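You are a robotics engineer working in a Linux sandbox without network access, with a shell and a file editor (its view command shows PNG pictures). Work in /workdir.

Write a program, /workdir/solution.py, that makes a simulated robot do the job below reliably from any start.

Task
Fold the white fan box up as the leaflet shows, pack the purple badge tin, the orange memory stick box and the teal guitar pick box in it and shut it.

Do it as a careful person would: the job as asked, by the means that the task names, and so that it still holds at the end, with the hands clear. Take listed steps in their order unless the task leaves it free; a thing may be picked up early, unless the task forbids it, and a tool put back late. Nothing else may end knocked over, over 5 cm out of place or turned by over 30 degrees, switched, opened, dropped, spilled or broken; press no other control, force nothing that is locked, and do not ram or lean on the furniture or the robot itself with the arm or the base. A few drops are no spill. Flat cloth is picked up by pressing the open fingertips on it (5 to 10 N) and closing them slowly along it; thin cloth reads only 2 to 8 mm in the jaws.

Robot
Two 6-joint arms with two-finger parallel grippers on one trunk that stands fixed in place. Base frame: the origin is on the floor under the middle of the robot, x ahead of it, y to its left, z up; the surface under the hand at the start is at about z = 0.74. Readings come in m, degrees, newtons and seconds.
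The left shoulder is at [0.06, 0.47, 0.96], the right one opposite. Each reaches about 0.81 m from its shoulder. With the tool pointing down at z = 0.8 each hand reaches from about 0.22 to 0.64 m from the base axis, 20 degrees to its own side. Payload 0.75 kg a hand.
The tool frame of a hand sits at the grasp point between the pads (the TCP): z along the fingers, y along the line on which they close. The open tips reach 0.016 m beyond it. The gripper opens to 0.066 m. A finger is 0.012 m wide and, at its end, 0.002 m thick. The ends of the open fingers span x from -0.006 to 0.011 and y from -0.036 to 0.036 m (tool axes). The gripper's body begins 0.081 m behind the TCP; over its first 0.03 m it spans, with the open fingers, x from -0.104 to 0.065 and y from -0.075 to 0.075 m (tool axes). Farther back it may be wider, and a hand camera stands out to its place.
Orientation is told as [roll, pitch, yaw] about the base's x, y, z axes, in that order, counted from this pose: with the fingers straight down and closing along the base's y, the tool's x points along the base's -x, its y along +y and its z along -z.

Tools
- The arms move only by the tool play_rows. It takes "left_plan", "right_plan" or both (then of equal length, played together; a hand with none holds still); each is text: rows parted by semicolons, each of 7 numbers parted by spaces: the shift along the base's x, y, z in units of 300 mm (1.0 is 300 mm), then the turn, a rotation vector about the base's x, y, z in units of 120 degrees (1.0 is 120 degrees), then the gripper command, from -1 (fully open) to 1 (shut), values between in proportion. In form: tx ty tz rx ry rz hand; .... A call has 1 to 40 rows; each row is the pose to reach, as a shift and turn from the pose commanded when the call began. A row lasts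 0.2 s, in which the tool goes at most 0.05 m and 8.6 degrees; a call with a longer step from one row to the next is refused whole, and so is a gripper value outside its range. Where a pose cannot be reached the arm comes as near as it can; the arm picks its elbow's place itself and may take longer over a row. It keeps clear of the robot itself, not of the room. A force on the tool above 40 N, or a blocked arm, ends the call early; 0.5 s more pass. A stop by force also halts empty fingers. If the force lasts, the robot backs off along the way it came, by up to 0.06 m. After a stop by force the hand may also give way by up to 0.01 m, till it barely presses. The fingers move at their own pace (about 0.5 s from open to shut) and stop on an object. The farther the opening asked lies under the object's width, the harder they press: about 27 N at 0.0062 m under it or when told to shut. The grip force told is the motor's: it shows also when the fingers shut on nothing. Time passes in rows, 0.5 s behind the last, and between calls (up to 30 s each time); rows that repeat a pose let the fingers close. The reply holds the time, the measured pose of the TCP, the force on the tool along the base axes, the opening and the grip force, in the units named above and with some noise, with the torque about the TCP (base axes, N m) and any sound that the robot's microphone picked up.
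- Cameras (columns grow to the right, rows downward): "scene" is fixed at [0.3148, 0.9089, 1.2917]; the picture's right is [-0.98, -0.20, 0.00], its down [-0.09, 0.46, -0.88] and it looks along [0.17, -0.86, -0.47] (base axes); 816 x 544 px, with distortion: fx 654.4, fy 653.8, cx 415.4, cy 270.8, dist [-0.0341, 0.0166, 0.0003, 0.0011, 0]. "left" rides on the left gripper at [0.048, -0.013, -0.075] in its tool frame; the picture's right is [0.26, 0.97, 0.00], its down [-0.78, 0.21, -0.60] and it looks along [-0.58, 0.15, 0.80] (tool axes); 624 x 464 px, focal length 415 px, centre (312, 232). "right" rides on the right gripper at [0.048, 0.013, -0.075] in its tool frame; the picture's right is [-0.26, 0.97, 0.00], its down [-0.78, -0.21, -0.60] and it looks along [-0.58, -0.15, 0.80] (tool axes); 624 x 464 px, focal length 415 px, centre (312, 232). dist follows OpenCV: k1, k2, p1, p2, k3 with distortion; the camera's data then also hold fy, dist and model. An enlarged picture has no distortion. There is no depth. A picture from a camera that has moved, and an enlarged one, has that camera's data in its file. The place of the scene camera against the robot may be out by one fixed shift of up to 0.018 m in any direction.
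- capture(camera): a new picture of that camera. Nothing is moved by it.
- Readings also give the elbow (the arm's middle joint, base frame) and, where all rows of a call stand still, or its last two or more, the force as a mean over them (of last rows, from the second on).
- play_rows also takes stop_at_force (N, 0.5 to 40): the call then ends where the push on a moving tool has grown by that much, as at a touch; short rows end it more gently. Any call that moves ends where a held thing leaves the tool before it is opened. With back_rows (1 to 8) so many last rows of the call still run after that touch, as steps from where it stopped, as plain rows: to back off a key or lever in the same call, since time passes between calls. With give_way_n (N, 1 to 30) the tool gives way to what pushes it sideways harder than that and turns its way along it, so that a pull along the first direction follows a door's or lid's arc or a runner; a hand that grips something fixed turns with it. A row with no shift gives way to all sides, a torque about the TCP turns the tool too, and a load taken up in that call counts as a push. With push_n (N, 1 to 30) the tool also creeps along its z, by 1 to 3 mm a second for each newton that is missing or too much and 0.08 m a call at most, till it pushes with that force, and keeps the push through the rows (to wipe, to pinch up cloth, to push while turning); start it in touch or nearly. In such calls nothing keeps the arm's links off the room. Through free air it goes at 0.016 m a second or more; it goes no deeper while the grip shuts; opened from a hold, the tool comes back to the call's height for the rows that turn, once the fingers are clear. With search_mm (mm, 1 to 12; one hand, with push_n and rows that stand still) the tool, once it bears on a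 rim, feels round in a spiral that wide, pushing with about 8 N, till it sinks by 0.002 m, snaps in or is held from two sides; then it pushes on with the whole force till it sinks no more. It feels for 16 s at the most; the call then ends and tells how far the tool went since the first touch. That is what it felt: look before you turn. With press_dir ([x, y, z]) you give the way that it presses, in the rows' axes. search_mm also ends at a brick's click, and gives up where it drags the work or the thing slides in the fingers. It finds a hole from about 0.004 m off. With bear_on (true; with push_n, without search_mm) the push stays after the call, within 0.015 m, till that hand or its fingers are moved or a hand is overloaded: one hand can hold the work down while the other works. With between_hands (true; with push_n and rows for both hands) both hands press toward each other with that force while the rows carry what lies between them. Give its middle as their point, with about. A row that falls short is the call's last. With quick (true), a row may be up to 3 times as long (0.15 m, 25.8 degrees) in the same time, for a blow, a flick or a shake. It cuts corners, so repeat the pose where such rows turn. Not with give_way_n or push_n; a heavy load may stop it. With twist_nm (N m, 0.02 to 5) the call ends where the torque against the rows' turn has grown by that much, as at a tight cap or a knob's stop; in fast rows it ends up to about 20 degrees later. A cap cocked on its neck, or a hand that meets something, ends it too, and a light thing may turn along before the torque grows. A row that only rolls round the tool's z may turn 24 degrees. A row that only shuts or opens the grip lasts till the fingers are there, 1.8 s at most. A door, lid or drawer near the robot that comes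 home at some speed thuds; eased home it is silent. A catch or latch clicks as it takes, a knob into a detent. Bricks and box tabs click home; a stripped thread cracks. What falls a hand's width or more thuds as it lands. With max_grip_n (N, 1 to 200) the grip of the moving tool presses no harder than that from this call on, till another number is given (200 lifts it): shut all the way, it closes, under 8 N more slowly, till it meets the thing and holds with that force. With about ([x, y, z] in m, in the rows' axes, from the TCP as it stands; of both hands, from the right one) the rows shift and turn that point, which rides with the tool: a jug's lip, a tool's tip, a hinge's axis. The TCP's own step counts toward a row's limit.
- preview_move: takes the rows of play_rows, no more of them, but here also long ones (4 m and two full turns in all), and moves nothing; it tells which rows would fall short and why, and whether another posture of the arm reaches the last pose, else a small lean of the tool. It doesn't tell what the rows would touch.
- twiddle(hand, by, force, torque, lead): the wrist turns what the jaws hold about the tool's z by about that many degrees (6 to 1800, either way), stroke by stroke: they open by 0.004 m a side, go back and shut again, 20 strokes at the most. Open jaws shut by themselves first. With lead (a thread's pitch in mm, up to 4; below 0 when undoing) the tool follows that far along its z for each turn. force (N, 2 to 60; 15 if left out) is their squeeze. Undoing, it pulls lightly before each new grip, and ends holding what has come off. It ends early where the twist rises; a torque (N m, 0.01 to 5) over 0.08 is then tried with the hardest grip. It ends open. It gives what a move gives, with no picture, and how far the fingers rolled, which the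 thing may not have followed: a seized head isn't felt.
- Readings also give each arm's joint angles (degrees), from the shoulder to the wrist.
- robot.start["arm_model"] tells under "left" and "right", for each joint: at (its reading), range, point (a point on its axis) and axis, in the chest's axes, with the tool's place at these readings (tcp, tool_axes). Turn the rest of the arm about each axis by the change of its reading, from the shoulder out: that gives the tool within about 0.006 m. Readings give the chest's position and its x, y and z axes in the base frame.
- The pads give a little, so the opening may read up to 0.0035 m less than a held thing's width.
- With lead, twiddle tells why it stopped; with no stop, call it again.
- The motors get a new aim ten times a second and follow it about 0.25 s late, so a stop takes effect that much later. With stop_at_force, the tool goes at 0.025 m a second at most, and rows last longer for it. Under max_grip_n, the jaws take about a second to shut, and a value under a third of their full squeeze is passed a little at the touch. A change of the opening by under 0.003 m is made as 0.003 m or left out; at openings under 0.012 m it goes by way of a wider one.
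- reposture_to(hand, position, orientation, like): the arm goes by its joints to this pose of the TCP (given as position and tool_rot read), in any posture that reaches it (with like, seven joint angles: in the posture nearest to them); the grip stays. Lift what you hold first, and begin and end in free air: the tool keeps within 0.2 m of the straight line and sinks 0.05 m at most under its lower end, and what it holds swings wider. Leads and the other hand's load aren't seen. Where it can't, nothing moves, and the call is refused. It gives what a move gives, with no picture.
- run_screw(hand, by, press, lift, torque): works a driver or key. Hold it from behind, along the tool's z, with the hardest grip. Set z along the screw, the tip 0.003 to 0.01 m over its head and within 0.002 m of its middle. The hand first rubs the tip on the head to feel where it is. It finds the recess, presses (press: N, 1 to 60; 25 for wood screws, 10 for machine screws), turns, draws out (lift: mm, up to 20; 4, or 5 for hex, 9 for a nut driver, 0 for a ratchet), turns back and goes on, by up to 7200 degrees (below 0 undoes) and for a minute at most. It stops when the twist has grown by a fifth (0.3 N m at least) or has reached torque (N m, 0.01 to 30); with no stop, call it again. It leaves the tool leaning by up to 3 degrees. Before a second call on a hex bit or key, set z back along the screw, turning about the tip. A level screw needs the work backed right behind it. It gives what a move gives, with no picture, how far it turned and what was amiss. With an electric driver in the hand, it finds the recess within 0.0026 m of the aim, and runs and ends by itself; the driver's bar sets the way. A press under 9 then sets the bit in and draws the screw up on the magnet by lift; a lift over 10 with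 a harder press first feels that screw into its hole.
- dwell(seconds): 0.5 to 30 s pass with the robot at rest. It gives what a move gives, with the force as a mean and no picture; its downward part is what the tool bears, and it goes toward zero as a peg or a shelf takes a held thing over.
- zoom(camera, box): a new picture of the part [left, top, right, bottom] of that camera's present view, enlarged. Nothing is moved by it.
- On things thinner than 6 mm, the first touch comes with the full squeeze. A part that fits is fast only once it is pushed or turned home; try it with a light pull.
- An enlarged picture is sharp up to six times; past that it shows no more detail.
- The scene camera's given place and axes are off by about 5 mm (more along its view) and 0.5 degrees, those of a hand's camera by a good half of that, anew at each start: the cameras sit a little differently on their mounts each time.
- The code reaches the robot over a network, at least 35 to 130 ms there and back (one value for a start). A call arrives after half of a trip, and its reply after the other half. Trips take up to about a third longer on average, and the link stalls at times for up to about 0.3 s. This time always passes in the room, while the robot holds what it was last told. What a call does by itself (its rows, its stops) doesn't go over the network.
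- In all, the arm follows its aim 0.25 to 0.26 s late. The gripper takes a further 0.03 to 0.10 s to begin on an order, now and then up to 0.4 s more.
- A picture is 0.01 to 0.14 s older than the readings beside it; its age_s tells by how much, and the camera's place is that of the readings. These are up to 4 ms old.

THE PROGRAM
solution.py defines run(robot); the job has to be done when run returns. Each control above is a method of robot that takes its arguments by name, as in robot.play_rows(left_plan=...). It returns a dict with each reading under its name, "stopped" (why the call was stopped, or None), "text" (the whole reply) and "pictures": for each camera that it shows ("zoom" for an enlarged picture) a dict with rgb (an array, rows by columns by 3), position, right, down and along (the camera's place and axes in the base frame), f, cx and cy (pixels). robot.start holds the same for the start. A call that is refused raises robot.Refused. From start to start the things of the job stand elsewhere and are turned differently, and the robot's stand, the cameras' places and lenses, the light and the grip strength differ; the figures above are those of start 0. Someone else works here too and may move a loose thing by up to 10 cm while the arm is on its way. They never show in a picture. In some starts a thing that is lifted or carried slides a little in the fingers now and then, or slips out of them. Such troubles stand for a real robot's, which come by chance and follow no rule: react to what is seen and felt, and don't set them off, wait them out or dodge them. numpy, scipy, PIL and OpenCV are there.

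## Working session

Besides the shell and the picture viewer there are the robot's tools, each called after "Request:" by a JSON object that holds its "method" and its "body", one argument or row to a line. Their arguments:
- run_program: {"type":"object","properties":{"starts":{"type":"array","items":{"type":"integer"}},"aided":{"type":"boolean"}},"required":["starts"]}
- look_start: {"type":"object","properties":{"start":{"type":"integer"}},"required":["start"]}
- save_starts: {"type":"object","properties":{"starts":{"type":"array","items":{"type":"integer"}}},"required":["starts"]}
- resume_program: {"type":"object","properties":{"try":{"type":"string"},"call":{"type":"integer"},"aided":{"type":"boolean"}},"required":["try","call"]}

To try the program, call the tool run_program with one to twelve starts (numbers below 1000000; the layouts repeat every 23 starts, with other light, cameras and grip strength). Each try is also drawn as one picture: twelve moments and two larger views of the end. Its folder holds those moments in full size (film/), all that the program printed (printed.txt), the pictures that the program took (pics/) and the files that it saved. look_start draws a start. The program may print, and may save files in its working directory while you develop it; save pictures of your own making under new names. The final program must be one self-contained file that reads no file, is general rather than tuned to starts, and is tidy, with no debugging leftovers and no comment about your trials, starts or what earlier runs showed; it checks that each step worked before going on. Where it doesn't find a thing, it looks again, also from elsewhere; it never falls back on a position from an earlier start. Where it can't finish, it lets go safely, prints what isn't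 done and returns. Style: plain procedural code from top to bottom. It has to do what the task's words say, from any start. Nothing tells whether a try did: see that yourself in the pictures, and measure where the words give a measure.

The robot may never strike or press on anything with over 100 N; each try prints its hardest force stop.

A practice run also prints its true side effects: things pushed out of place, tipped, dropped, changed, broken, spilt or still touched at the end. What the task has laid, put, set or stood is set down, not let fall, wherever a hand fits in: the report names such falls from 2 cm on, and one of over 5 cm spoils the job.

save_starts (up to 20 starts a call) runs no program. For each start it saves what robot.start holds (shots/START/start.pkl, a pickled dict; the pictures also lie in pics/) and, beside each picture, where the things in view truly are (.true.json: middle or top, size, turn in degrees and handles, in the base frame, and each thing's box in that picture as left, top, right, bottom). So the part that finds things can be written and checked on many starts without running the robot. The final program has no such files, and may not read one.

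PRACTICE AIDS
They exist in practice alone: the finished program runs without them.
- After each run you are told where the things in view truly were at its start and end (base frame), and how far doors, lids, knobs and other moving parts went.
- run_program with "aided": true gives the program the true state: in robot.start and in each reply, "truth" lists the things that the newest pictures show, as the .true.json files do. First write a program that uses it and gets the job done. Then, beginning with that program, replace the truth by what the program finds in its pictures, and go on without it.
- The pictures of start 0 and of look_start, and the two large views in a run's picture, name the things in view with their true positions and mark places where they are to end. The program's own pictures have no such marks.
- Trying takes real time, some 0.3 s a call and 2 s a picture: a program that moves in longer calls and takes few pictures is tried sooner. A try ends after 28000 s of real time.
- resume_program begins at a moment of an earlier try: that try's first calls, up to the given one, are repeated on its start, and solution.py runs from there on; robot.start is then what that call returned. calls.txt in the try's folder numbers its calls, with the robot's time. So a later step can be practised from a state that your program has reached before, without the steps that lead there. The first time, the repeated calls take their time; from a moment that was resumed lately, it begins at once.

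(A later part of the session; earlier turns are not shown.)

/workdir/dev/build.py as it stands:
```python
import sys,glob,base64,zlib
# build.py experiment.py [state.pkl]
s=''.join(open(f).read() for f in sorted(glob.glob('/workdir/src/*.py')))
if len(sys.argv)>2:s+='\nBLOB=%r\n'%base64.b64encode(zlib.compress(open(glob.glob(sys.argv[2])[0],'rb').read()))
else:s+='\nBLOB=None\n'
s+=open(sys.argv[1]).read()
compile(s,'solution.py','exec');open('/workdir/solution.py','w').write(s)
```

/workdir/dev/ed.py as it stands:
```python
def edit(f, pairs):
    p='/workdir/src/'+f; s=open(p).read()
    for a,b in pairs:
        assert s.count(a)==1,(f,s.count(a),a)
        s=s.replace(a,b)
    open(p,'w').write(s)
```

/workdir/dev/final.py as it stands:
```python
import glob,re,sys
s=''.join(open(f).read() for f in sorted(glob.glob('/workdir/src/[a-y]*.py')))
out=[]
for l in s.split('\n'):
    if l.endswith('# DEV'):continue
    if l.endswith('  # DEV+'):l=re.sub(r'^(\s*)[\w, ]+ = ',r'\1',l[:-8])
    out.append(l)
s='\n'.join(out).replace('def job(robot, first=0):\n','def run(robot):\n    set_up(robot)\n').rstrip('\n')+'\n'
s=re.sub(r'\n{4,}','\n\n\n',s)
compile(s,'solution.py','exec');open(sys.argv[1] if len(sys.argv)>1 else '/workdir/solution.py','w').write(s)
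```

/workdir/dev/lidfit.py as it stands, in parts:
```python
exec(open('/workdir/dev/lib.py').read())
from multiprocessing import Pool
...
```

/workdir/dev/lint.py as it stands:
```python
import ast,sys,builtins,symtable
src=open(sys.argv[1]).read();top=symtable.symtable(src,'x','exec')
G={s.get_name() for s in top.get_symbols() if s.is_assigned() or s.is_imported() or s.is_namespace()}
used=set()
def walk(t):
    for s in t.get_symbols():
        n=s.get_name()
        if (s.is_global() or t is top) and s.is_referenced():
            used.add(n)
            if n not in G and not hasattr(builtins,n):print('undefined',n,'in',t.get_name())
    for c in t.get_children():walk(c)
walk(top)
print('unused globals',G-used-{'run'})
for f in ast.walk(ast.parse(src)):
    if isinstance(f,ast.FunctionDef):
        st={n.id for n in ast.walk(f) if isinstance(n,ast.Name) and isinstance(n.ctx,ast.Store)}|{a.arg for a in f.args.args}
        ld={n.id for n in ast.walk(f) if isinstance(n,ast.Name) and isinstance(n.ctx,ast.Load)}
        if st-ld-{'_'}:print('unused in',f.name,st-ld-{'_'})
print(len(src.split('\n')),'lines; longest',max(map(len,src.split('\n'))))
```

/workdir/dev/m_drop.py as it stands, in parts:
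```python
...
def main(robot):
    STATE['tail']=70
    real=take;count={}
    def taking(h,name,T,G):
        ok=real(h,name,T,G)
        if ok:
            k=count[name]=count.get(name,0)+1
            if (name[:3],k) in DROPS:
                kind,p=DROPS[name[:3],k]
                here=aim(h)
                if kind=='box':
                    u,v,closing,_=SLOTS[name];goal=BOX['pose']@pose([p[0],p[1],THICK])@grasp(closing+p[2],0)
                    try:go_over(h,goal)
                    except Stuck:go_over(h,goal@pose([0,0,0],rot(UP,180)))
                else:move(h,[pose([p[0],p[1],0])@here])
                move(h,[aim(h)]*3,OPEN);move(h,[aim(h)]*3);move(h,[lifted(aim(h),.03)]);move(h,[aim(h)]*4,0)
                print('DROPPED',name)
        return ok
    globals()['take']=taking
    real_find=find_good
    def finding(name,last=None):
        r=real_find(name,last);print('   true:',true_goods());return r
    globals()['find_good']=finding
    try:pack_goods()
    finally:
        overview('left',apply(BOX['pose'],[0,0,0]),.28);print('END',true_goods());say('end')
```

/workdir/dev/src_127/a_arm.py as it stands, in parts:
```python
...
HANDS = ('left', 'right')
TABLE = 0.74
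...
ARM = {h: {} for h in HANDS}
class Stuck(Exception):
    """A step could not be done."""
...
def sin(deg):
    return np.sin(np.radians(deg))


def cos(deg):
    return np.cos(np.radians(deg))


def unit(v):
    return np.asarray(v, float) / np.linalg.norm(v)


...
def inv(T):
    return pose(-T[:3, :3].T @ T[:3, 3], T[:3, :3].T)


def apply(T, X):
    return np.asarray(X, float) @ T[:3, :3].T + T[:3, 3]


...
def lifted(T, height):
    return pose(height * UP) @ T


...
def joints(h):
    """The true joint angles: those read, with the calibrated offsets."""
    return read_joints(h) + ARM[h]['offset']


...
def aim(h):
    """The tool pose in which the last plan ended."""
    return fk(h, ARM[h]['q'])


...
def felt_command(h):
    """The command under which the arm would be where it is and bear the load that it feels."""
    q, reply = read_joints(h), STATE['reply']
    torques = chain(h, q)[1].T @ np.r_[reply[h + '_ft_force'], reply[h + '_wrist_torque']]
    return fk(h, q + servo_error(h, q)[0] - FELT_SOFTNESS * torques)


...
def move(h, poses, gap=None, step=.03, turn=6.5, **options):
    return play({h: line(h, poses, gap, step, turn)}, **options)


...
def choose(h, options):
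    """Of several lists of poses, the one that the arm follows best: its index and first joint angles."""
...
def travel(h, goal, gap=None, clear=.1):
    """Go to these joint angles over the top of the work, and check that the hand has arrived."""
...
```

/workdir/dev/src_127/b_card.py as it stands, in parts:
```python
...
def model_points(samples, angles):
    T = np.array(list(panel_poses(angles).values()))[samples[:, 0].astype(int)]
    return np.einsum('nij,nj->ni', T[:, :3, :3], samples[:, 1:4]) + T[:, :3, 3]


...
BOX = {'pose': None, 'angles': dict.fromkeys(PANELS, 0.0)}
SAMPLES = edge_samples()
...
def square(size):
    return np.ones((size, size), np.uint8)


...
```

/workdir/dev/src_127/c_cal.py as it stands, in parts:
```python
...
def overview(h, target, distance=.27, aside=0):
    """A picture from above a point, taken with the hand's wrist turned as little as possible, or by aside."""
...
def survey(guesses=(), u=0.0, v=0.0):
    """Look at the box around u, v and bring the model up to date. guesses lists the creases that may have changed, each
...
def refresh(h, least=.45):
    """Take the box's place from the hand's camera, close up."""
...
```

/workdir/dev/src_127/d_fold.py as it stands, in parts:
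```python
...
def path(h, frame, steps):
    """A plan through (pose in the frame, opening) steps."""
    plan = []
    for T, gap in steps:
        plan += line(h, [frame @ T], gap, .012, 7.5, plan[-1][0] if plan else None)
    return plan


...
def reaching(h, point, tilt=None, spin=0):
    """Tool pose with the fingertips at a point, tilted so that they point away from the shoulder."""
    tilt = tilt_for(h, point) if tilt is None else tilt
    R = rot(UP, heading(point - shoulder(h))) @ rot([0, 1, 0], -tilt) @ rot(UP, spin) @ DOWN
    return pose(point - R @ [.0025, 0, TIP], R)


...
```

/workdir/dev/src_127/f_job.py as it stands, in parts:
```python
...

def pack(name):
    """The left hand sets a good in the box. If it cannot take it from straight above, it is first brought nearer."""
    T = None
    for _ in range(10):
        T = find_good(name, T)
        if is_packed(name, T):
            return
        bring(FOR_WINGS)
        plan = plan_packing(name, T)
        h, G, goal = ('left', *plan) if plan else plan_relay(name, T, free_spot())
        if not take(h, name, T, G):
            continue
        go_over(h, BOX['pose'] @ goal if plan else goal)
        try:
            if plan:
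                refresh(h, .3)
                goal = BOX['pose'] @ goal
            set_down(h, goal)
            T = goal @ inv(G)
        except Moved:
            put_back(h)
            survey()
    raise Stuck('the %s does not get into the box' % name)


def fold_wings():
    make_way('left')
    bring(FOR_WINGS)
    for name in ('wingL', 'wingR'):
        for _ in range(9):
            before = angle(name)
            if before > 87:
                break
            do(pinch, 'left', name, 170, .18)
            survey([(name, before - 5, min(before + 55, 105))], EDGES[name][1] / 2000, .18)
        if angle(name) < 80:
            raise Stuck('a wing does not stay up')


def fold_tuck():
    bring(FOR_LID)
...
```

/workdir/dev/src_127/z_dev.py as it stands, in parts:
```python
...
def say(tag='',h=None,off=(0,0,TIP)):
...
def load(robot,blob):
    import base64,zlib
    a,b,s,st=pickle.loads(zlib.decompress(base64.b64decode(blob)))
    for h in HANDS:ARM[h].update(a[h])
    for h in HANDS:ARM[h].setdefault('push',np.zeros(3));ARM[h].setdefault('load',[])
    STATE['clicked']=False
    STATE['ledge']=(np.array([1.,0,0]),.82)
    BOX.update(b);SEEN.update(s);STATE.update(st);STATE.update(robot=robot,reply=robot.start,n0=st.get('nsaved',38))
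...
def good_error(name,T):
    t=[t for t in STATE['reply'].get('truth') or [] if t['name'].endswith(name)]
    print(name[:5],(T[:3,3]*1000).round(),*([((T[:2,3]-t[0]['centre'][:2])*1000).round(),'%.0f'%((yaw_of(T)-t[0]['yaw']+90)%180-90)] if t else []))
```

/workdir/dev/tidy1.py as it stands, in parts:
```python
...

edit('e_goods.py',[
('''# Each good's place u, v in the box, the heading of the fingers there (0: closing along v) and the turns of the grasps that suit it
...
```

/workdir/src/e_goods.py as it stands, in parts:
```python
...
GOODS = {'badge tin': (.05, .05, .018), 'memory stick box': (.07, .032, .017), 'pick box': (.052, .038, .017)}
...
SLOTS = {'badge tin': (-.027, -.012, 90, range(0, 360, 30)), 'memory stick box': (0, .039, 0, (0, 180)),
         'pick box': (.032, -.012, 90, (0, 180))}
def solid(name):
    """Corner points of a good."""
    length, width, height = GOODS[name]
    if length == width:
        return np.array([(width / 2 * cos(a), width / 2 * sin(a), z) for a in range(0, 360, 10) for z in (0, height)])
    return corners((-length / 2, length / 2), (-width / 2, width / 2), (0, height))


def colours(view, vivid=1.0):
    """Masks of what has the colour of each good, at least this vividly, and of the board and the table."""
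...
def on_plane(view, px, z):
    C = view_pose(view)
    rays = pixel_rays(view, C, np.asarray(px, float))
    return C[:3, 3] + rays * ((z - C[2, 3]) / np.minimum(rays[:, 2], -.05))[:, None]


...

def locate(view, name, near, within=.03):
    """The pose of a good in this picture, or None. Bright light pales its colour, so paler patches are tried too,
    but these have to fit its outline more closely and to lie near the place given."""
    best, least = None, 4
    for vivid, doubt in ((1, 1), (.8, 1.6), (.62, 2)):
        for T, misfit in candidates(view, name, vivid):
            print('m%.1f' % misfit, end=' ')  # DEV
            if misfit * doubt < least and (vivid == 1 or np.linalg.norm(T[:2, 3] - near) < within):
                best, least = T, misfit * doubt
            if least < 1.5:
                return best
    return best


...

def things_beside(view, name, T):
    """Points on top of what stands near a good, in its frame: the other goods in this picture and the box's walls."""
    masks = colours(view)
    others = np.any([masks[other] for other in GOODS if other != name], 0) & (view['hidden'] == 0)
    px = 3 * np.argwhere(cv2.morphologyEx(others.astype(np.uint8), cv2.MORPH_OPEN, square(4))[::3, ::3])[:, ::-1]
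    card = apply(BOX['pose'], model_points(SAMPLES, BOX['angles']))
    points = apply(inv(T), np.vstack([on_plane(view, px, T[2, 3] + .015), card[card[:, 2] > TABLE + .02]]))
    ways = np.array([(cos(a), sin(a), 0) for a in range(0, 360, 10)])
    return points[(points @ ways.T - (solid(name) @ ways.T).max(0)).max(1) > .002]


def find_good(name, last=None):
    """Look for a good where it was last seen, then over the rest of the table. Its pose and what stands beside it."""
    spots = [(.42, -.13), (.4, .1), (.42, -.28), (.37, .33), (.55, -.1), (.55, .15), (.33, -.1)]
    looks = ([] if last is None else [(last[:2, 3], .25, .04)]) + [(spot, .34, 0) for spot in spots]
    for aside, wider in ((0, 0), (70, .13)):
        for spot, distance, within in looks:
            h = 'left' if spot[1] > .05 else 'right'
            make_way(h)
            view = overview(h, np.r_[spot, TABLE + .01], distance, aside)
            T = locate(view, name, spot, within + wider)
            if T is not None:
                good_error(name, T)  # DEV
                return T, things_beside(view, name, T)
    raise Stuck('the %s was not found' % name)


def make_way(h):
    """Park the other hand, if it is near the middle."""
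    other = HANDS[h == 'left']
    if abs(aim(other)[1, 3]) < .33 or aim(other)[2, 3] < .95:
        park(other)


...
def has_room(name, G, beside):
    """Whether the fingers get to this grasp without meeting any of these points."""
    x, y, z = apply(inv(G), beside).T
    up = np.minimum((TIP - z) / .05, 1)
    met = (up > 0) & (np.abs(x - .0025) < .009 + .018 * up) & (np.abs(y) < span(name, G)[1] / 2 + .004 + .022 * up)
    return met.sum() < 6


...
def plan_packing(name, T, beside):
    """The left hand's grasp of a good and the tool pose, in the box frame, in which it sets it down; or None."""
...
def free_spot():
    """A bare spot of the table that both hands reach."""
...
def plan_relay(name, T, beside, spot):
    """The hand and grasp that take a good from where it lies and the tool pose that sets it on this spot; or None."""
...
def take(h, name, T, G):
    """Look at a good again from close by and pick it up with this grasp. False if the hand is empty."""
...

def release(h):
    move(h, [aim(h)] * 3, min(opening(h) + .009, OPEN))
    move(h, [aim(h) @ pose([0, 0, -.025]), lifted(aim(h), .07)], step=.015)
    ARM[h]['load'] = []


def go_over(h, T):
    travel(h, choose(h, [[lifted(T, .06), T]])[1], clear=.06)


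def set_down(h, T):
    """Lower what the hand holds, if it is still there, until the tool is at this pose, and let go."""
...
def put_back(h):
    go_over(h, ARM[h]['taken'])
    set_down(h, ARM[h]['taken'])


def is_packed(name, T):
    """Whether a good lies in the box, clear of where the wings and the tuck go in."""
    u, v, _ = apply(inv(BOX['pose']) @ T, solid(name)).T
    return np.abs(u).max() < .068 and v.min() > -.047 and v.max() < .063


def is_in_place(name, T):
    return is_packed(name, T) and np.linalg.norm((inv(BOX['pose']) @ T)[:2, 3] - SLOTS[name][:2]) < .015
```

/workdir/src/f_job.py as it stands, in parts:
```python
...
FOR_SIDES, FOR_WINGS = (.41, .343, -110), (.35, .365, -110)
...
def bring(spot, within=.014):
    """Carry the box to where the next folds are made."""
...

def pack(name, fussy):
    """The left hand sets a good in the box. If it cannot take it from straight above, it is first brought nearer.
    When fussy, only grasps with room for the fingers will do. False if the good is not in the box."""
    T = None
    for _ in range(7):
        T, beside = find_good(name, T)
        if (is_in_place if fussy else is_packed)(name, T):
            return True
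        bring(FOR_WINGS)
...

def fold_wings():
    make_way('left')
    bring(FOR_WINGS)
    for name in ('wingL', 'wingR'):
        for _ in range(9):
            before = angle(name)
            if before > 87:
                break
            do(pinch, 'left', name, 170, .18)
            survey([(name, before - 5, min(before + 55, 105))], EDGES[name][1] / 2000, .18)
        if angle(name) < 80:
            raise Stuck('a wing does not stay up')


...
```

```bash
cd /workdir; cat > /tmp/e2.py <<'EOF'
import sys; sys.path.insert(0,'/workdir/dev')
from ed import edit
s=open('/workdir/src/e_goods.py').read()
a=s.index('def things_beside'); b=s.index('def make_way')
new='''def things_beside(view, name, T):
    """What stands near a good, as points in its frame: the box's walls, then each other good as this picture shows it."""
    card = apply(BOX['pose'], model_points(SAMPLES, BOX['angles']))
    things, masks = [card[card[:, 2] > TABLE + .02]], colours(view)
    for other in (other for other in GOODS if other != name):
        mask = cv2.morphologyEx((masks[other] & (view['hidden'] == 0)).astype(np.uint8), cv2.MORPH_OPEN, square(4))
        things.append(on_plane(view, 3 * np.argwhere(mask[::3, ::3])[:, ::-1], T[2, 3] + .015))
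    ways = np.array([(cos(a), sin(a), 0) for a in range(0, 360, 10)]).T
    things = [apply(inv(T), points) for points in things]
    return [points[(points @ ways - (solid(name) @ ways).max(0)).max(1) > .002] for points in things]


def find_good(name, last=None):
    """Look for a good where it was last seen, then over the rest of the table, and at last for one that leans or stands
    on its side. Its pose and what stands beside it."""
    spots = [(.42, -.13), (.4, .1), (.42, -.28), (.37, .33), (.55, -.1), (.55, .15), (.33, -.1)]
    looks = ([] if last is None else [(last[:2, 3], .25, .04)]) + [(spot, .34, 0) for spot in spots]
    for aside, wider, misfit in ((0, 0, 4), (70, .13, 4), (0, 0, 9)):
        for spot, distance, within in looks:
            h = 'left' if spot[1] > .05 else 'right'
            make_way(h)
            view = overview(h, np.r_[spot, TABLE + .01], distance, aside)
            T = locate(view, name, spot, within + wider, misfit)
            if T is not None:
                good_error(name, T)  # DEV
                return T, things_beside(view, name, T)
    raise Stuck('the %s was not found' % name)


'''
open('/workdir/src/e_goods.py','w').write(s[:a]+new+s[b:])
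edit('e_goods.py',[
('def locate(view, name, near, within=.03):','def locate(view, name, near, within=.03, least=4):'),
('    best, least = None, 4\n','    best = None\n'),
('''    """Whether the fingers get to this grasp without meeting any of these points."""
    x, y, z = apply(inv(G), beside).T
''','''    """Whether the fingers get to this grasp without meeting what stands beside the good."""
    x, y, z = apply(inv(G), np.vstack(beside)).T
'''),
('''def release(h):''','''def draw_clear(T, beside):
    """Put the shut fingertips on a good that is hemmed in or does not lie flat, and draw it away from its neighbours."""
    away = np.array([0, np.copysign(.3, apply(inv(T), [.4, .1, TABLE])[1])])
    for points, weight in zip(beside, (1.3, 1, 1)):
        nearest = min(points[:, :2], key=np.linalg.norm, default=np.ones(2))
        away -= weight * unit(nearest) * (np.linalg.norm(nearest) < .05)
    h = HANDS[int(T[1, 3] < .05)]
    start, end = (reaching(h, apply(T, np.r_[far * unit(away), .05])) for far in (.002, .037))
    make_way(h)
    travel(h, choose(h, [[start, lifted(start, -.035), lifted(end, -.035)]])[1], 0, .06)
    move(h, [start] * 14 + [end] * 3, step=.004, push_n=3, press_dir=[0, 0, -1])
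    say('drawn', h)  # DEV
    ARM[h].update(sent=felt_command(h), q=joints(h), lost=True)
    move(h, [lifted(aim(h), .06)])


def release(h):'''),
('''def is_packed(name, T):
    """Whether a good lies in the box, clear of where the wings and the tuck go in."""
    u, v, _ = apply(inv(BOX['pose']) @ T, solid(name)).T
    return np.abs(u).max() < .068 and v.min() > -.047 and v.max() < .063


def is_in_place(name, T):
    return is_packed(name, T) and np.linalg.norm((inv(BOX['pose']) @ T)[:2, 3] - SLOTS[name][:2]) < .015
''','''def is_packed(name, T, within):
    """Whether a good lies in the box, this near to its place and clear of where the wings and the tuck go in."""
    T = inv(BOX['pose']) @ T
    u, v, _ = apply(T, solid(name)).T
    clear = np.abs(u).max() < .068 and v.min() > -.047 and v.max() < .063
    return clear and np.linalg.norm(T[:2, 3] - SLOTS[name][:2]) < within
'''),
])
s=open('/workdir/src/f_job.py').read()
a=s.index('def pack(name'); b=s.index('def fold_wings')
new='''def pack(name):
    """The left hand sets a good in the box. If it cannot take it from straight above, it is first brought nearer, and
    if the fingers find no room or no hold, it is drawn clear."""
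    T, misses, drawn = None, 0, 0
    for _ in range(16):
        T, beside = find_good(name, T)
        if is_packed(name, T, .018 if drawn < 3 else .1):
            return
        bring(FOR_WINGS)
        heeded = beside if drawn < 3 else beside[:1]
        plan = plan_packing(name, T, heeded)
        way = ('left', *plan) if plan else plan_relay(name, T, heeded, free_spot())
        if way is None or misses == 2:
            draw_clear(T, beside)
            survey()
            misses, drawn = 0, drawn + 1
            continue
        h, G, goal = way
        misses = 0 if take(h, name, T, G) else misses + 1
        if misses:
            continue
        go_over(h, BOX['pose'] @ goal if plan else goal)
        try:
            if plan:
                refresh(h, .3)
                goal = BOX['pose'] @ goal
            set_down(h, goal)
            T = goal @ inv(G)
        except Moved:
            put_back(h)
            survey()
    raise Stuck('the %s does not get into the box' % name)


def pack_goods():
    for name in GOODS:
        pack(name)


'''
open('/workdir/src/f_job.py','w').write(s[:a]+new+s[b:])
EOF
python3 /tmp/e2.py; sed -n 185,225p src/c_cal.py
(cat dev/m_drop.py; echo "DROPS={('bad',1):('by',(-.040,.052)),('mem',2):('box',(0,-.062,0)),('pic',2):('box',(.092,0,0))}") > /tmp/m.py; python3 dev/build.py /tmp/m.py runs/128_start106/t5.pkl
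```

```text
def sight(target, leave_out, aside=0, shapes=({},)):
    """Find the box's place, in whichever of these shapes it is, with the left hand's camera and the scene camera.
    Returns their pictures."""
    misses = 0
    for _ in range(6):
        centre = apply(BOX['pose'], target)
        views = [dict(overview('left', centre, .27 + .04 * misses, aside + 70 * (misses > 1)), slack=2),
                 dict(look_from_afar(centre, .36 if misses else .24), slack=5)]
        for view in views:
            channels(view)
        matches = [max((match(views, None, 0, leave_out, shape) for shape in shapes), key=lambda m: m[0])]
        if matches[0][0] < .72 or apart(matches[0][1]['pose'], BOX['pose'])[0] > .006:
            matches += [match(views, i, 180 if misses else 45, leave_out, shape) for i in (0, 1) for shape in shapes]
        share, model, views = max(matches, key=lambda m: m[0])
        print('  mt', *['%.2f/%.0f' % (m[0], 1000 * apart(m[1]['pose'], BOX['pose'])[0]) for m in matches], end='')  # DEV
        if share > (.3 if misses and apart(model['pose'], BOX['pose'])[0] < .012 else .5):
            BOX.update(model)
            if np.linalg.norm(apply(BOX['pose'], target) - centre) < .04:
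                return views
        else:
            print(' LOST')  # DEV
            misses += 1
    raise Stuck('the box was lost from sight')


def survey(guesses=(), u=0.0, v=0.0):
    """Look at the box around u, v and bring the model up to date. guesses lists the creases that may have changed, each
    with its least and greatest angle. One that is not found there is sought more widely, from another side too."""
    names, views = [name for name, _, _ in guesses], []
    BOX['angles'].update({name: (low + high) / 2 for name, low, high in guesses})
    for aside, wider in ((0, 0), (70, 25)):
        views += sight([u, v, .02], names, aside)
        scores = [sweep(views, name, low - wider, high + wider / 2) for name, low, high in guesses]
        if min(scores, default=99) > 10:
            break
    share, _ = fit(views, {'box': ON_TABLE * .002, **bent_creases(names), **dict.fromkeys(names, 3)}, (3, 2, 1.5, 1))  # DEV+
    BOX['last survey'] = [(name, BOX['angles'][name] - 20, BOX['angles'][name] + 20) for name in names], u, v
    compare(' sv %.2f %s' % (share, np.round(scores)), names)  # DEV
    return views
```

Request:
{"method": "resume_program", "body": {
  "try": "128_start106",
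  "call": 388,
  "aided": true
}}

```text
start 106: the program ran to its end; ended at 1392 s after 386 calls; force stops 0; side effects: none; picture: runs/130_start106/film.png
truly, at the start (base frame, m): white fan box middle [0.319, 0.133, 0.741], turned -73.0 degrees; purple badge tin middle [0.589, -0.166, 0.758], turned 64.0 degrees; white fan box inside top [0.32, 0.134, 0.743], turned -73.0 degrees; orange memory stick box middle [0.539, -0.102, 0.757], turned 45.0 degrees; teal guitar pick box middle [0.468, -0.066, 0.757], turned 61.0 degrees; white fan box front wall middle [0.231, 0.107, 0.741], turned to -0.0 degrees (shut 90.0, open 0.0); white fan box wall top middle [0.206, 0.099, 0.741], turned to -0.0 degrees (shut 90.0, open 0.0); white fan box inner wall middle [0.182, 0.092, 0.741], turned to -0.0 degrees (shut 90.0, open 0.0); white fan box right front ear middle [0.26, 0.002, 0.741], turned to -0.0 degrees (shut 90.0, open 0.0); white fan box right side middle [0.35, 0.029, 0.741], turned to 0.0 degrees (shut 90.0, open 0.0); white fan box left front ear middle [0.197, 0.21, 0.741], turned to -0.0 degrees (shut 90.0, open 0.0); brown goods board middle [0.533, -0.11, 0.744], turned 52.0 degrees; white fan box left side middle [0.287, 0.238, 0.741], turned to 0.0 degrees (shut 90.0, open 0.0); white fan box back wall middle [0.407, 0.16, 0.741], turned to -0.0 degrees (shut 90.0, open 0.0); white fan box right back ear middle [0.438, 0.055, 0.741], turned to 0.0 degrees (shut 90.0, open 0.0); white fan box left back ear middle [0.375, 0.264, 0.741], turned to 0.0 degrees (shut 90.0, open 0.0)
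truly, at the end (base frame, m): white fan box middle [0.358, 0.362, 0.742], turned -112.0 degrees; purple badge tin middle [0.354, 0.393, 0.752], turned 41.0 degrees; white fan box inside top [0.359, 0.361, 0.743], turned -112.0 degrees; orange memory stick box middle [0.274, 0.405, 0.756], turned -114.0 degrees; teal guitar pick box middle [0.469, -0.066, 0.757], turned 61.0 degrees; white fan box wall top middle [0.296, 0.386, 0.787], turned to 87.7 degrees (shut 90.0, open 0.0); white fan box front wall middle [0.293, 0.388, 0.764], turned to 89.4 degrees (shut 90.0, open 0.0); white fan box inner wall middle [0.3, 0.385, 0.765], turned to 91.4 degrees (shut 90.0, open 0.0); white fan box right front ear middle [0.275, 0.332, 0.764], turned to 89.6 degrees (shut 90.0, open 0.0); white fan box right side middle [0.325, 0.281, 0.764], turned to 89.2 degrees (shut 90.0, open 0.0); white fan box left side middle [0.39, 0.443, 0.764], turned to 89.2 degrees (shut 90.0, open 0.0); white fan box right back ear middle [0.398, 0.279, 0.764], turned to 83.3 degrees (shut 90.0, open 0.0); white fan box left back ear middle [0.444, 0.393, 0.764], turned to 82.6 degrees (shut 90.0, open 0.0); white fan box back wall middle [0.443, 0.328, 0.742], turned to -0.0 degrees (shut 90.0, open 0.0); white fan box lid middle [0.523, 0.296, 0.742], turned to 0.0 degrees (shut 90.0, open 0.0); white fan box right lid wing middle [0.489, 0.203, 0.742], turned to 0.1 degrees (shut 90.0, open 0.0)
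truly, parts that move: white fan box front wall turns from 90 (shut) to 0 (open) degrees: -0 at the start, -0 to 89.4 on the way, 89.4 at the end; white fan box wall top turns from 90 (shut) to 0 (open) degrees: -0 at the start, -0 to 87.7 on the way, 87.7 at the end; white fan box inner wall turns from 90 (shut) to 0 (open) degrees: -0 at the start, -0 to 91.4 on the way, 91.4 at the end; white fan box right front ear turns from 90 (shut) to 0 (open) degrees: -0 at the start, -0 to 89.6 on the way, 89.6 at the end; white fan box right side turns from 90 (shut) to 0 (open) degrees: 0 at the start, 0 to 89.2 on the way, 89.2 at the end; white fan box left front ear turns from 90 (shut) to 0 (open) degrees: -0 at the start, -0 to -0 on the way, -0 at the end; white fan box left side turns from 90 (shut) to 0 (open) degrees: 0 at the start, 0 to 89.2 on the way, 89.2 at the end; white fan box back wall turns from 90 (shut) to 0 (open) degrees: -0 at the start, -0 to -0 on the way, -0 at the end
-3] gap 0/0N
  mt 0.82/0 sv 0.82 []  |pe 0 3 0.2
m3.4 m1.5 m1.4 memor [281. 403. 740.] [ 7. -2.] -2
   true: badg [-28. -18.  12.] tilt 0; memo [ -9. -97.  16.] tilt 90; pick [469. -66. 757.] tilt 0
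drawn t1256 @[-0 -3] | tip [-13 -125 35] err [-0 -0 -15] F [-0 5 -3] gap 0/21N
  mt 0.80/0 sv 0.80 []  |pe 0 3 0.2
m3.9 m1.5 m1.4 memor [280. 403. 740.] [ 6. -2.] -3
   true: badg [-28. -18.  12.] tilt 0; memo [ -9. -97.  16.] tilt 90; pick [469. -66. 757.] tilt 0
drawn t1278 @[-0 -3] | tip [-12 -124 34] err [-1 0 -16] F [-0 5 -3] gap 0/20N
  mt 0.82/0 sv 0.83 []  |pe 0 3 0.2
m3.4 m1.5 m1.4 memor [280. 403. 740.] [ 6. -2.] -2
   true: badg [-28. -18.  12.] tilt 0; memo [ -9. -97.  16.] tilt 90; pick [469. -66. 757.] tilt 0
drawn t1299 @[-0 -3] | tip [-13 -126 34] err [-1 -1 -16] F [-0 5 -3] gap 1/0N
  mt 0.80/0 sv 0.80 []  |pe 0 3 0.2
m3.6 m1.5 m1.5 memor [281. 403. 740.] [ 7. -2.] -2
   true: badg [-27. -18.  12.] tilt 0; memo [ -9. -97.  16.] tilt 90; pick [469. -66. 757.] tilt 0
drawn t1320 @[-0 -3] | tip [-13 -125 34] err [-0 -1 -16] F [-0 5 -3] gap 1/0N
  mt 0.83/0 sv 0.81 []  |pe 0 3 0.2
m3.5 m1.5 m1.4 memor [281. 403. 740.] [ 7. -2.] -3
   true: badg [-27. -18.  12.] tilt 0; memo [ -9. -97.  16.] tilt 90; pick [469. -66. 757.] tilt 0
drawn t1341 @[-0 -3] | tip [-23 -122 34] err [-1 -0 -17] F [-0 5 -3] gap 0/0N
  mt 0.79/0 sv 0.80 []  |pe 0 3 0.2
m3.6 m1.5 m1.4 memor [280. 403. 740.] [ 6. -2.] -2
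   true: badg [-27. -18.  12.] tilt 0; memo [ -9. -97.  16.] tilt 90; pick [469. -66. 757.] tilt 0
drawn t1363 @[-0 -3] | tip [-13 -126 34] err [-1 -1 -16] F [-0 5 -3] gap 1/0N
  mt 0.82/0 sv 0.80 []  |pe 0 3 0.2
m3.5 m1.5 m1.4 memor [280. 403. 740.] [ 6. -2.] -3
   true: badg [-28. -18.  12.] tilt 0; memo [ -9. -97.  16.] tilt 90; pick [469. -66. 757.] tilt 0
drawn t1385 @[-0 -3] | tip [-12 -126 34] err [-0 -1 -17] F [-0 5 -3] gap 0/0N
  mt 0.82/0 sv 0.81 []  |pe 0 3 0.2
END badg [-28. -18.  12.] tilt 0; memo [ -9. -97.  16.] tilt 90; pick [469. -66. 757.] tilt 0
end t1392 box 358 362 -112 sL=89 sR=89 beL=83 beR=83 F=89 T=88 I=91
Traceback (most recent call last):
  File "solution.py", line 2277, in run
    try:main(robot)
        ~~~~^^^^^^^
  File "solution.py", line 2336, in main
    try:pack_goods()
        ~~~~~~~~~~^^
  File "solution.py", line 2106, in pack_goods
    pack(name)
    ~~~~^^^^^^
  File "solution.py", line 2101, in pack
    raise Stuck('the %s does not get into the box' % name)
<run_path>.Stuck: the memory stick box does not get into the box
```

```bash
cd /workdir; head -48 runs/130_start106/log.txt | cut -c1-140 | grep -v "^  mt"; python3 - <<'EOF'
import pickle,numpy as np
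C=pickle.load(open('runs/130_start106/calls.pkl','rb'))
k=[i for i,c in enumerate(C) if 'push_n' in c[4]]
for i in k[:3]:
    for j in (i-1,i,i+1):print(j,{h:(C[j][1][h][1][:3,3]*1000).round() for h in C[j][3]},C[j][1][C[j][3][0]][2])
    print([l for l in C[i][2].split('\n') if not l.startswith(('left','right','chest'))])
EOF
```

```text
m1.1 badge [ 589. -165.  749.] [0. 1.] 24
   true: badg [ 589. -166.  758.] tilt 0; memo [ 539. -102.  757.] tilt 0; pick [468. -66. 757.] tilt 0
m0.3 badge [ 592. -165.  749.] [3. 1.] 74
took badge tin t749 @[1 -2] | tip [406 418 17] err [0 -0 0] F [-1 1 -1] gap 49/8N
DROPPED badge tin
m0.5 badge [ 562. -106.  749.] [17.  5.] -60
   true: badg [ 545. -111.  775.] tilt 0; memo [ 539. -102.  757.] tilt 0; pick [468. -66. 757.] tilt 0
m3.1 m3.1 m3.1 badge [ 555. -109.  749.] [10.  2.] -61
took badge tin t788 @[1 -2] | tip [367 365 21] err [-2 0 3] F [5 -4 5] gap 49/8N
set t799 @[1 -2] | tip [319 114 0] err [1 -0 -6] F [-2 -1 2] gap 49/9N
m0.2 badge [334.  36. 740.] [ 2. -0.] 85
   true: badg [332.  36. 749.] tilt 0; memo [ 537. -102.  757.] tilt 0; pick [469. -66. 757.] tilt 0
m0.3 badge [334.  35. 740.] [ 2. -1.] -51
took badge tin t818 @[1 -2] | tip [313 107 7] err [1 1 1] F [1 1 -2] gap 49/8N
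ENDED stopped in row 7 (left hand): the held thing left the tool; the comman
r1.00/1 m0.2 badge [385. 148. 740.] [ 3. -1.] 58
   true: badg [382. 149. 749.] tilt 0; memo [ 537. -102.  757.] tilt 0; pick [469. -66. 757.] tilt 0
m0.4 badge [385. 148. 740.] [ 3. -1.] -37
took badge tin t852 @[0 -2] | tip [189 113 5] err [-1 -1 -1] F [2 5 0] gap 49/8N
r0.95/1 set t860 @[0 -3] | tip [-27 -8 9] err [-0 1 1] F [-1 1 9] gap 49/8N
m0.7 badge [351. 394. 743.] [ 3. -1.] 6
   true: badg [-27. -14.  13.] tilt 0; memo [ 537. -102.  757.] tilt 0; pick [469. -66. 757.] tilt 0
m0.4 memor [ 541. -101.  749.] [4. 1.] -1
   true: badg [-27. -14.  13.] tilt 0; memo [ 537. -102.  757.] tilt 0; pick [469. -66. 757.] tilt 0
m3.8 m0.3 memor [ 541. -100.  749.] [4. 2.] 0
took memory stick box t890 @[0 -3] | tip [361 349 17] err [-0 1 0] F [-5 3 -2] gap 31/8N
set t900 @[0 -3] | tip [313 114 10] err [-1 2 2] F [2 1 10] gap 31/9N
m1.1 memor [339.  29. 740.] [ 2. -1.] -1
   true: badg [-27. -14.  13.] tilt 0; memo [337.  30. 748.] tilt 0; pick [469. -66. 757.] tilt 0
m3.7 m0.3 memor [339.  28. 740.] [ 2. -2.] -1
took memory stick box t919 @[0 -3] | tip [316 111 6] err [-0 -1 0] F [1 1 -0] gap 31/7N
DROPPED memory stick box
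r0.00/0 m6.3 m6.2 m9.3 m6.6 m7.1 m5.0 m5.9 m6.3 minf minf minf m7.9 m9.1 m9.7 memor [299. 415. 740.] [12. 27.] 9
   true: badg [-27. -14.  13.] tilt 0; memo [  2. -68.  58.] tilt 3; pick [469. -66. 757.] tilt 0
minf minf minf minf minf minf m10.4 m11.2 m11.5 m8.4 m9.0 m9.2 m3.6 m7.8 m4.9 m5.7 m6.3 m8.4 m9.1 m9.5 m2.4 m2.7 m3.2 memor [288. 425. 740.]
   true: badg [-27. -14.  13.] tilt 0; memo [  2. -68.  58.] tilt 3; pick [469. -66. 757.] tilt 0
drawn t1125 @[0 8] | tip [-36 -117 35] err [-0 -1 -16] F [-1 5 -3] gap 0/22N
m3.7 m1.7 m1.6 memor [281. 404. 740.] [ 7. -1.] -3
   true: badg [-28. -18.  13.] tilt 0; memo [ -9. -96.  17.] tilt 90; pick [469. -66. 757.] tilt 0
drawn t1149 @[-0 -2] | tip [-17 -124 34] err [-1 -0 -16] F [-1 5 -3] gap 0/0N
m3.6 m1.5 m1.4 memor [281. 403. 740.] [ 7. -2.] -2
   true: badg [-27. -18.  13.] tilt 0; memo [ -9. -97.  17.] tilt 90; pick [469. -66. 757.] tilt 0
drawn t1170 @[-0 -3] | tip [-15 -125 35] err [-2 -0 -16] F [-0 5 -3] gap 0/0N
m3.8 m1.5 m1.4 memor [281. 403. 740.] [ 7. -2.] -3
   true: badg [-28. -18.  13.] tilt 0; memo [ -9. -97.  17.] tilt 90; pick [469. -66. 757.] tilt 0
173 {'left': array([284., 427., 806.])} [ 0.  -0.4  2.2]
174 {'left': array([253., 442., 791.])} [ 4.87 -0.85 -3.03]
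175 {'left': array([255., 442., 851.])} [-0.3  0.5 -5.2]
['time_s: 1125.2', 'stops so far: 1, the hardest at 40 N']
180 {'left': array([278., 406., 805.])} [ 1.3 -0.6  3.9]
181 {'left': array([248., 424., 790.])} [ 5.2  -1.5  -3.17]
182 {'left': array([251., 424., 851.])} [-0.4 -0.2 -5. ]
['time_s: 1149.3', 'stops so far: 1, the hardest at 40 N']
187 {'left': array([278., 405., 806.])} [ 0.9 -0.1  3.4]
188 {'left': array([248., 422., 790.])} [ 4.55 -1.31 -2.84]
189 {'left': array([250., 423., 850.])} [-0.9  0.7 -4.5]
['time_s: 1169.8', 'stops so far: 1, the hardest at 40 N']
```

```bash
cd /workdir; cat > /tmp/e3.py <<'EOF'
import sys; sys.path.insert(0,'/workdir/dev')
from ed import edit
edit('e_goods.py',[
('''    move(h, [start] * 14 + [end] * 3, step=.004, push_n=3, press_dir=[0, 0, -1])
    say('drawn', h)  # DEV
''','''    for stroke in ([start] * 40, [end] * 3):
        move(h, stroke, step=.003, push_n=5, press_dir=[0, 0, -1])
        say('drawn', h)  # DEV
'''),
])
EOF
python3 /tmp/e3.py; sed -i "s/STATE\['tail'\]=70/STATE['tail']=1/" dev/m_drop.py
(cat dev/m_drop.py; echo "DROPS={('mem',1):('by',(-.046,.024)),('mem',3):('box',(.10,0,90)),('pic',2):('box',(.078,0,0))}") > /tmp/m.py; python3 dev/build.py /tmp/m.py runs/128_start106/t5.pkl
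```

```text
(no output)
```

Request:
{"method": "resume_program", "body": {
  "try": "128_start106",
  "call": 388,
  "aided": true
}}

```text
start 106: the program ran to its end; ended at 1411 s after 402 calls; force stops 0; side effects: none; picture: runs/131_start106/film.png
truly, at the start (base frame, m): white fan box middle [0.319, 0.133, 0.741], turned -73.0 degrees; purple badge tin middle [0.589, -0.166, 0.758], turned 64.0 degrees; white fan box inside top [0.32, 0.134, 0.743], turned -73.0 degrees; orange memory stick box middle [0.539, -0.102, 0.757], turned 45.0 degrees; teal guitar pick box middle [0.468, -0.066, 0.757], turned 61.0 degrees; white fan box front wall middle [0.231, 0.107, 0.741], turned to -0.0 degrees (shut 90.0, open 0.0); white fan box wall top middle [0.206, 0.099, 0.741], turned to -0.0 degrees (shut 90.0, open 0.0); white fan box inner wall middle [0.182, 0.092, 0.741], turned to -0.0 degrees (shut 90.0, open 0.0); white fan box right front ear middle [0.26, 0.002, 0.741], turned to -0.0 degrees (shut 90.0, open 0.0); white fan box right side middle [0.35, 0.029, 0.741], turned to 0.0 degrees (shut 90.0, open 0.0); white fan box left front ear middle [0.197, 0.21, 0.741], turned to -0.0 degrees (shut 90.0, open 0.0); brown goods board middle [0.533, -0.11, 0.744], turned 52.0 degrees; white fan box left side middle [0.287, 0.238, 0.741], turned to 0.0 degrees (shut 90.0, open 0.0); white fan box back wall middle [0.407, 0.16, 0.741], turned to -0.0 degrees (shut 90.0, open 0.0); white fan box right back ear middle [0.438, 0.055, 0.741], turned to 0.0 degrees (shut 90.0, open 0.0); white fan box left back ear middle [0.375, 0.264, 0.741], turned to 0.0 degrees (shut 90.0, open 0.0)
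truly, at the end (base frame, m): white fan box middle [0.348, 0.366, 0.741], turned -111.0 degrees; purple badge tin middle [0.349, 0.394, 0.752], turned 4.0 degrees; white fan box inside top [0.349, 0.366, 0.743], turned -111.0 degrees; orange memory stick box middle [0.383, 0.352, 0.751], turned 68.0 degrees; teal guitar pick box middle [0.326, 0.34, 0.751], turned -21.0 degrees; white fan box wall top middle [0.286, 0.39, 0.787], turned to 87.6 degrees (shut 90.0, open 0.0); white fan box right front ear middle [0.265, 0.336, 0.764], turned to 89.6 degrees (shut 90.0, open 0.0); white fan box inner wall middle [0.29, 0.389, 0.765], turned to 91.4 degrees (shut 90.0, open 0.0); white fan box front wall middle [0.283, 0.391, 0.764], turned to 89.3 degrees (shut 90.0, open 0.0); white fan box right side middle [0.316, 0.285, 0.764], turned to 89.2 degrees (shut 90.0, open 0.0); white fan box left side middle [0.379, 0.447, 0.764], turned to 89.2 degrees (shut 90.0, open 0.0); white fan box right back ear middle [0.389, 0.284, 0.764], turned to 83.4 degrees (shut 90.0, open 0.0); white fan box left back ear middle [0.434, 0.399, 0.764], turned to 82.7 degrees (shut 90.0, open 0.0); white fan box back wall middle [0.433, 0.333, 0.741], turned to 0.0 degrees (shut 90.0, open 0.0); white fan box lid middle [0.514, 0.302, 0.742], turned to 0.0 degrees (shut 90.0, open 0.0); white fan box right lid wing middle [0.481, 0.209, 0.742], turned to 0.1 degrees (shut 90.0, open 0.0)
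truly, parts that move: white fan box front wall turns from 90 (shut) to 0 (open) degrees: -0 at the start, -0 to 89.3 on the way, 89.3 at the end; white fan box wall top turns from 90 (shut) to 0 (open) degrees: -0 at the start, -0 to 87.7 on the way, 87.6 at the end; white fan box inner wall turns from 90 (shut) to 0 (open) degrees: -0 at the start, -0 to 91.4 on the way, 91.4 at the end; white fan box right front ear turns from 90 (shut) to 0 (open) degrees: -0 at the start, -0 to 89.6 on the way, 89.6 at the end; white fan box right side turns from 90 (shut) to 0 (open) degrees: 0 at the start, 0 to 89.2 on the way, 89.2 at the end; white fan box left front ear turns from 90 (shut) to 0 (open) degrees: -0 at the start, -0 to -0 on the way, -0 at the end; white fan box left side turns from 90 (shut) to 0 (open) degrees: 0 at the start, 0 to 89.2 on the way, 89.2 at the end; white fan box back wall turns from 90 (shut) to 0 (open) degrees: -0 at the start, -0 to -0 on the way, 0 at the end
end t1411 box 348 366 -111 sL=89 sR=89 feR=90 beL=83 beR=83 F=89 T=88 I=91
```

```bash
cd /workdir; cat runs/131_start106/log.txt | cut -c1-140 | grep -v "^  mt" | sed -n '12,90p' | sed -E 's/(m[0-9.inf]+ ){4,}/m.. /'
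```

```text
   true: badg [-26. -12.  13.] tilt 0; memo [ 539. -102.  757.] tilt 0; pick [468. -66. 757.] tilt 0
m0.5 memor [ 543. -102.  749.] [ 4. -0.] -1
   true: badg [-26. -12.  13.] tilt 0; memo [ 539. -102.  757.] tilt 0; pick [468. -66. 757.] tilt 0
m3.0 m0.2 memor [ 542. -101.  749.] [3. 1.] -0
took memory stick box t832 @[0 -3] | tip [362 350 16] err [-0 -0 -1] F [4 -2 -0] gap 31/8N
DROPPED memory stick box
m2.9 m2.7 m3.0 memor [518. -89. 749.] [9. 4.] -10
   true: badg [-26. -12.  13.] tilt 0; memo [509. -93. 765.] tilt 90; pick [468. -66. 757.] tilt 0
m3.1 m3.2 m3.2 memor [517. -88. 749.] [8. 5.] -6
took memory stick box t868 @[0 -3] | tip [357 323 17] err [-2 1 0] F [-4 3 -4] gap 22/0N
m3.5 m3.0 m2.8 memor [514. -91. 749.] [8. 4.] -7
   true: badg [-26. -12.  13.] tilt 0; memo [506. -95. 765.] tilt 90; pick [460. -52. 757.] tilt 0
m3.6 m3.6 m3.6 memor [513. -90. 749.] [7. 5.] -7
took memory stick box t893 @[0 -3] | tip [363 318 16] err [0 -1 -1] F [-6 3 -4] gap 28/0N
m3.5 m3.0 m2.9 memor [514. -91. 749.] [8. 4.] -7
   true: badg [-26. -12.  13.] tilt 0; memo [506. -95. 765.] tilt 90; pick [460. -52. 757.] tilt 0
drawn t920 @[0 -3] | tip [357 325 44] err [-5 3 -16] F [-1 0 6] gap 0/22N
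drawn t923 @[0 -3] | tip [360 358 26] err [0 0 -35] F [6 -4 2] gap 0/22N
m0.3 memor [522. -94. 749.] [3. 1.] -1
   true: badg [-26. -12.  13.] tilt 0; memo [519. -95. 757.] tilt 180; pick [460. -52. 757.] tilt 0
m0.3 memor [522. -95. 749.] [3. 0.] -1
took memory stick box t950 @[-0 -3] | tip [366 327 14] err [2 -1 -3] F [-10 6 -3] gap 31/8N
set t960 @[-0 -3] | tip [313 112 4] err [-0 -1 -3] F [11 -1 5] gap 31/8N
m1.2 memor [338.  33. 740.] [1. 0.] -1
   true: badg [-26. -12.  13.] tilt 0; memo [337.  33. 748.] tilt 180; pick [460. -52. 757.] tilt 0
m0.4 memor [338.  31. 740.] [ 1. -2.] -1
took memory stick box t976 @[-0 -3] | tip [313 110 5] err [-0 -0 -1] F [-0 0 -3] gap 32/8N
DROPPED memory stick box
r0.00/0 m3.8 m3.7 m3.6 memor [312. 267. 749.] [3. 5.] -0
   true: badg [-26. -12.  13.] tilt 0; memo [111.  -1.  17.] tilt 90; pick [460. -52. 757.] tilt 0
drawn t1020 @[-0 -3] | tip [108 5 32] err [0 3 -27] F [-0 0 6] gap 0/21N
drawn t1023 @[-0 -3] | tip [139 4 32] err [-4 2 -27] F [-5 -6 8] gap 0/21N
m.. memor [301. 244. 740.] [5. 9.] 3
   true: badg [-26. -12.  13.] tilt 0; memo [296. 235. 756.] tilt 90; pick [460. -52. 757.] tilt 0
m3.5 m4.2 m3.3 memor [304. 235. 740.] [ 8. -0.] 5
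took memory stick box t1098 @[0 -3] | tip [138 6 7] err [-0 0 -1] F [2 4 -4] gap 25/0N
m.. memor [301. 244. 740.] [5. 8.] 6
   true: badg [-26. -12.  13.] tilt 0; memo [296. 236. 756.] tilt 90; pick [460. -52. 757.] tilt 0
m3.2 m3.9 m3.0 memor [304. 236. 740.] [ 8. -0.] 6
took memory stick box t1167 @[0 -3] | tip [138 5 8] err [-0 -0 0] F [0 1 -3] gap 26/0N
m.. memor [299. 240. 740.] [3. 4.] 15
   true: badg [-26. -12.  13.] tilt 0; memo [296. 236. 756.] tilt 90; pick [460. -52. 757.] tilt 0
drawn t1239 @[0 -3] | tip [140 3 32] err [1 3 -18] F [-1 -2 7] gap 1/0N
drawn t1242 @[0 -3] | tip [176 1 32] err [2 -2 -19] F [-1 -4 6] gap 0/21N
m0.8 memor [285. 204. 740.] [3. 0.] -1
   true: badg [-26. -12.  13.] tilt 0; memo [282. 204. 748.] tilt 0; pick [460. -52. 757.] tilt 0
m0.5 memor [284. 204. 740.] [ 2. -0.] 1
took memory stick box t1256 @[1 -3] | tip [176 -1 5] err [1 0 -1] F [0 0 -4] gap 31/7N
r0.94/0 set t1268 @[0 -2] | tip [-2 38 8] err [1 -1 -0] F [1 -5 10] gap 31/9N
m0.6 memor [385. 350. 743.] [ 2. -2.] 1
   true: badg [-26. -12.  13.] tilt 0; memo [ 1. 35. 12.] tilt 0; pick [460. -52. 757.] tilt 0
m1.4 pick  [461. -52. 749.] [ 1. -0.] -2
   true: badg [-26. -12.  13.] tilt 0; memo [ 1. 35. 12.] tilt 0; pick [460. -52. 757.] tilt 0
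m0.7 pick  [464. -52. 749.] [4. 0.] 0
took pick box t1299 @[0 -2] | tip [348 260 16] err [1 0 1] F [-1 1 -1] gap 51/8N
set t1308 @[0 -2] | tip [318 114 5] err [0 -0 -1] F [-2 0 9] gap 51/8N
m0.4 pick  [338.  31. 740.] [2. 0.] -0
   true: badg [-26. -12.  13.] tilt 0; memo [ 1. 35. 12.] tilt 0; pick [336.  31. 748.] tilt 0
m0.6 pick  [339.  30. 740.] [ 3. -1.] 1
took pick box t1328 @[0 -2] | tip [313 110 1] err [-2 -2 -5] F [-1 -2 2] gap 37/8N
DROPPED pick box
r1.00/0 m0.6 pick  [334. 322. 743.] [ 9. -1.] -0
   true: badg [-26. -12.  13.] tilt 0; memo [ 1. 35. 12.] tilt 0; pick [49. -8. 21.] tilt 160
m1.6 m1.6 m1.7 pick  [327. 319. 743.] [ 2. -4.] -3
took pick box t1357 @[1 -3] | tip [54 -6 8] err [-0 -1 -2] F [0 0 3] gap 52/8N
set t1369 @[1 -3] | tip [339 99 2] err [-1 -1 -4] F [-6 -7 5] gap 51/8N
m0.7 pick  [320.  21. 740.] [ 1. -0.] 2
   true: badg [-26. -12.  13.] tilt 0; memo [ 1. 35. 12.] tilt 0; pick [319.  21. 748.] tilt 180
m0.6 pick  [322.  20. 740.] [ 3. -1.] 0
took pick box t1394 @[1 -3] | tip [332 102 6] err [1 -0 0] F [-2 -2 -1] gap 37/7N
r0.95/0 set t1404 @[1 -3] | tip [32 -9 9] err [0 0 0] F [0 1 11] gap 37/8N
m1.3 pick  [329. 339. 743.] [ 3. -1.] 1
   true: badg [-26. -12.  13.] tilt 0; memo [ 1. 35. 12.] tilt 0; pick [ 33. -14.  12.] tilt 180
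END badg [-26. -12.  13.] tilt 0; memo [ 1. 35. 12.] tilt 0; pick [ 33. -14.  12.] tilt 180
end t1411 box 348 366 -111 sL=89 sR=89 feR=90 beL=83 beR=83 F=89 T=88 I=91
SAVED state call 790
```

```bash
cd /workdir; python3 dev/final.py; python3 dev/lint.py solution.py; awk 'length>120{print FILENAME": "FNR": "length}' solution.py; diff dev/final_127.py solution.py | grep -c '^[<>]'; python3 -m pyflakes solution.py 2>&1 | head
```

```text
unused globals set()
2153 lines; longest 122
solution.py: 1672: 122
solution.py: 1807: 121
122
python3.13: No module named pyflakes
```

```bash
cd /workdir; cat > /tmp/e4.py <<'EOF'
import sys; sys.path.insert(0,'/workdir/dev')
from ed import edit
edit('e_goods.py',[
('''"""What stands near a good, as points in its frame: the box's walls, then each other good as this picture shows it."""''',
 '''"""What stands near a good, as points in its frame: the box's walls, then each other good in this picture."""'''),
('''"""Put the shut fingertips on a good that is hemmed in or does not lie flat, and draw it away from its neighbours."""''',
 '''"""Put the shut fingertips on a good that is hemmed in or does not lie flat; draw it away from its neighbours."""'''),
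])
EOF
python3 /tmp/e4.py; python3 dev/final.py; python3 dev/lint.py solution.py; cp solution.py dev/final_132.py; rm -rf dev/src_132; cp -r src dev/src_132; grep -n "DEV\|print(" solution.py
```

```text
unused globals set()
2153 lines; longest 120
2148:            print('Stopped: %s. Not done: %s.' % (str(why) or 'the box is not where it was seen', left_over))
2151:        print('The box is folded, packed and shut.')
```

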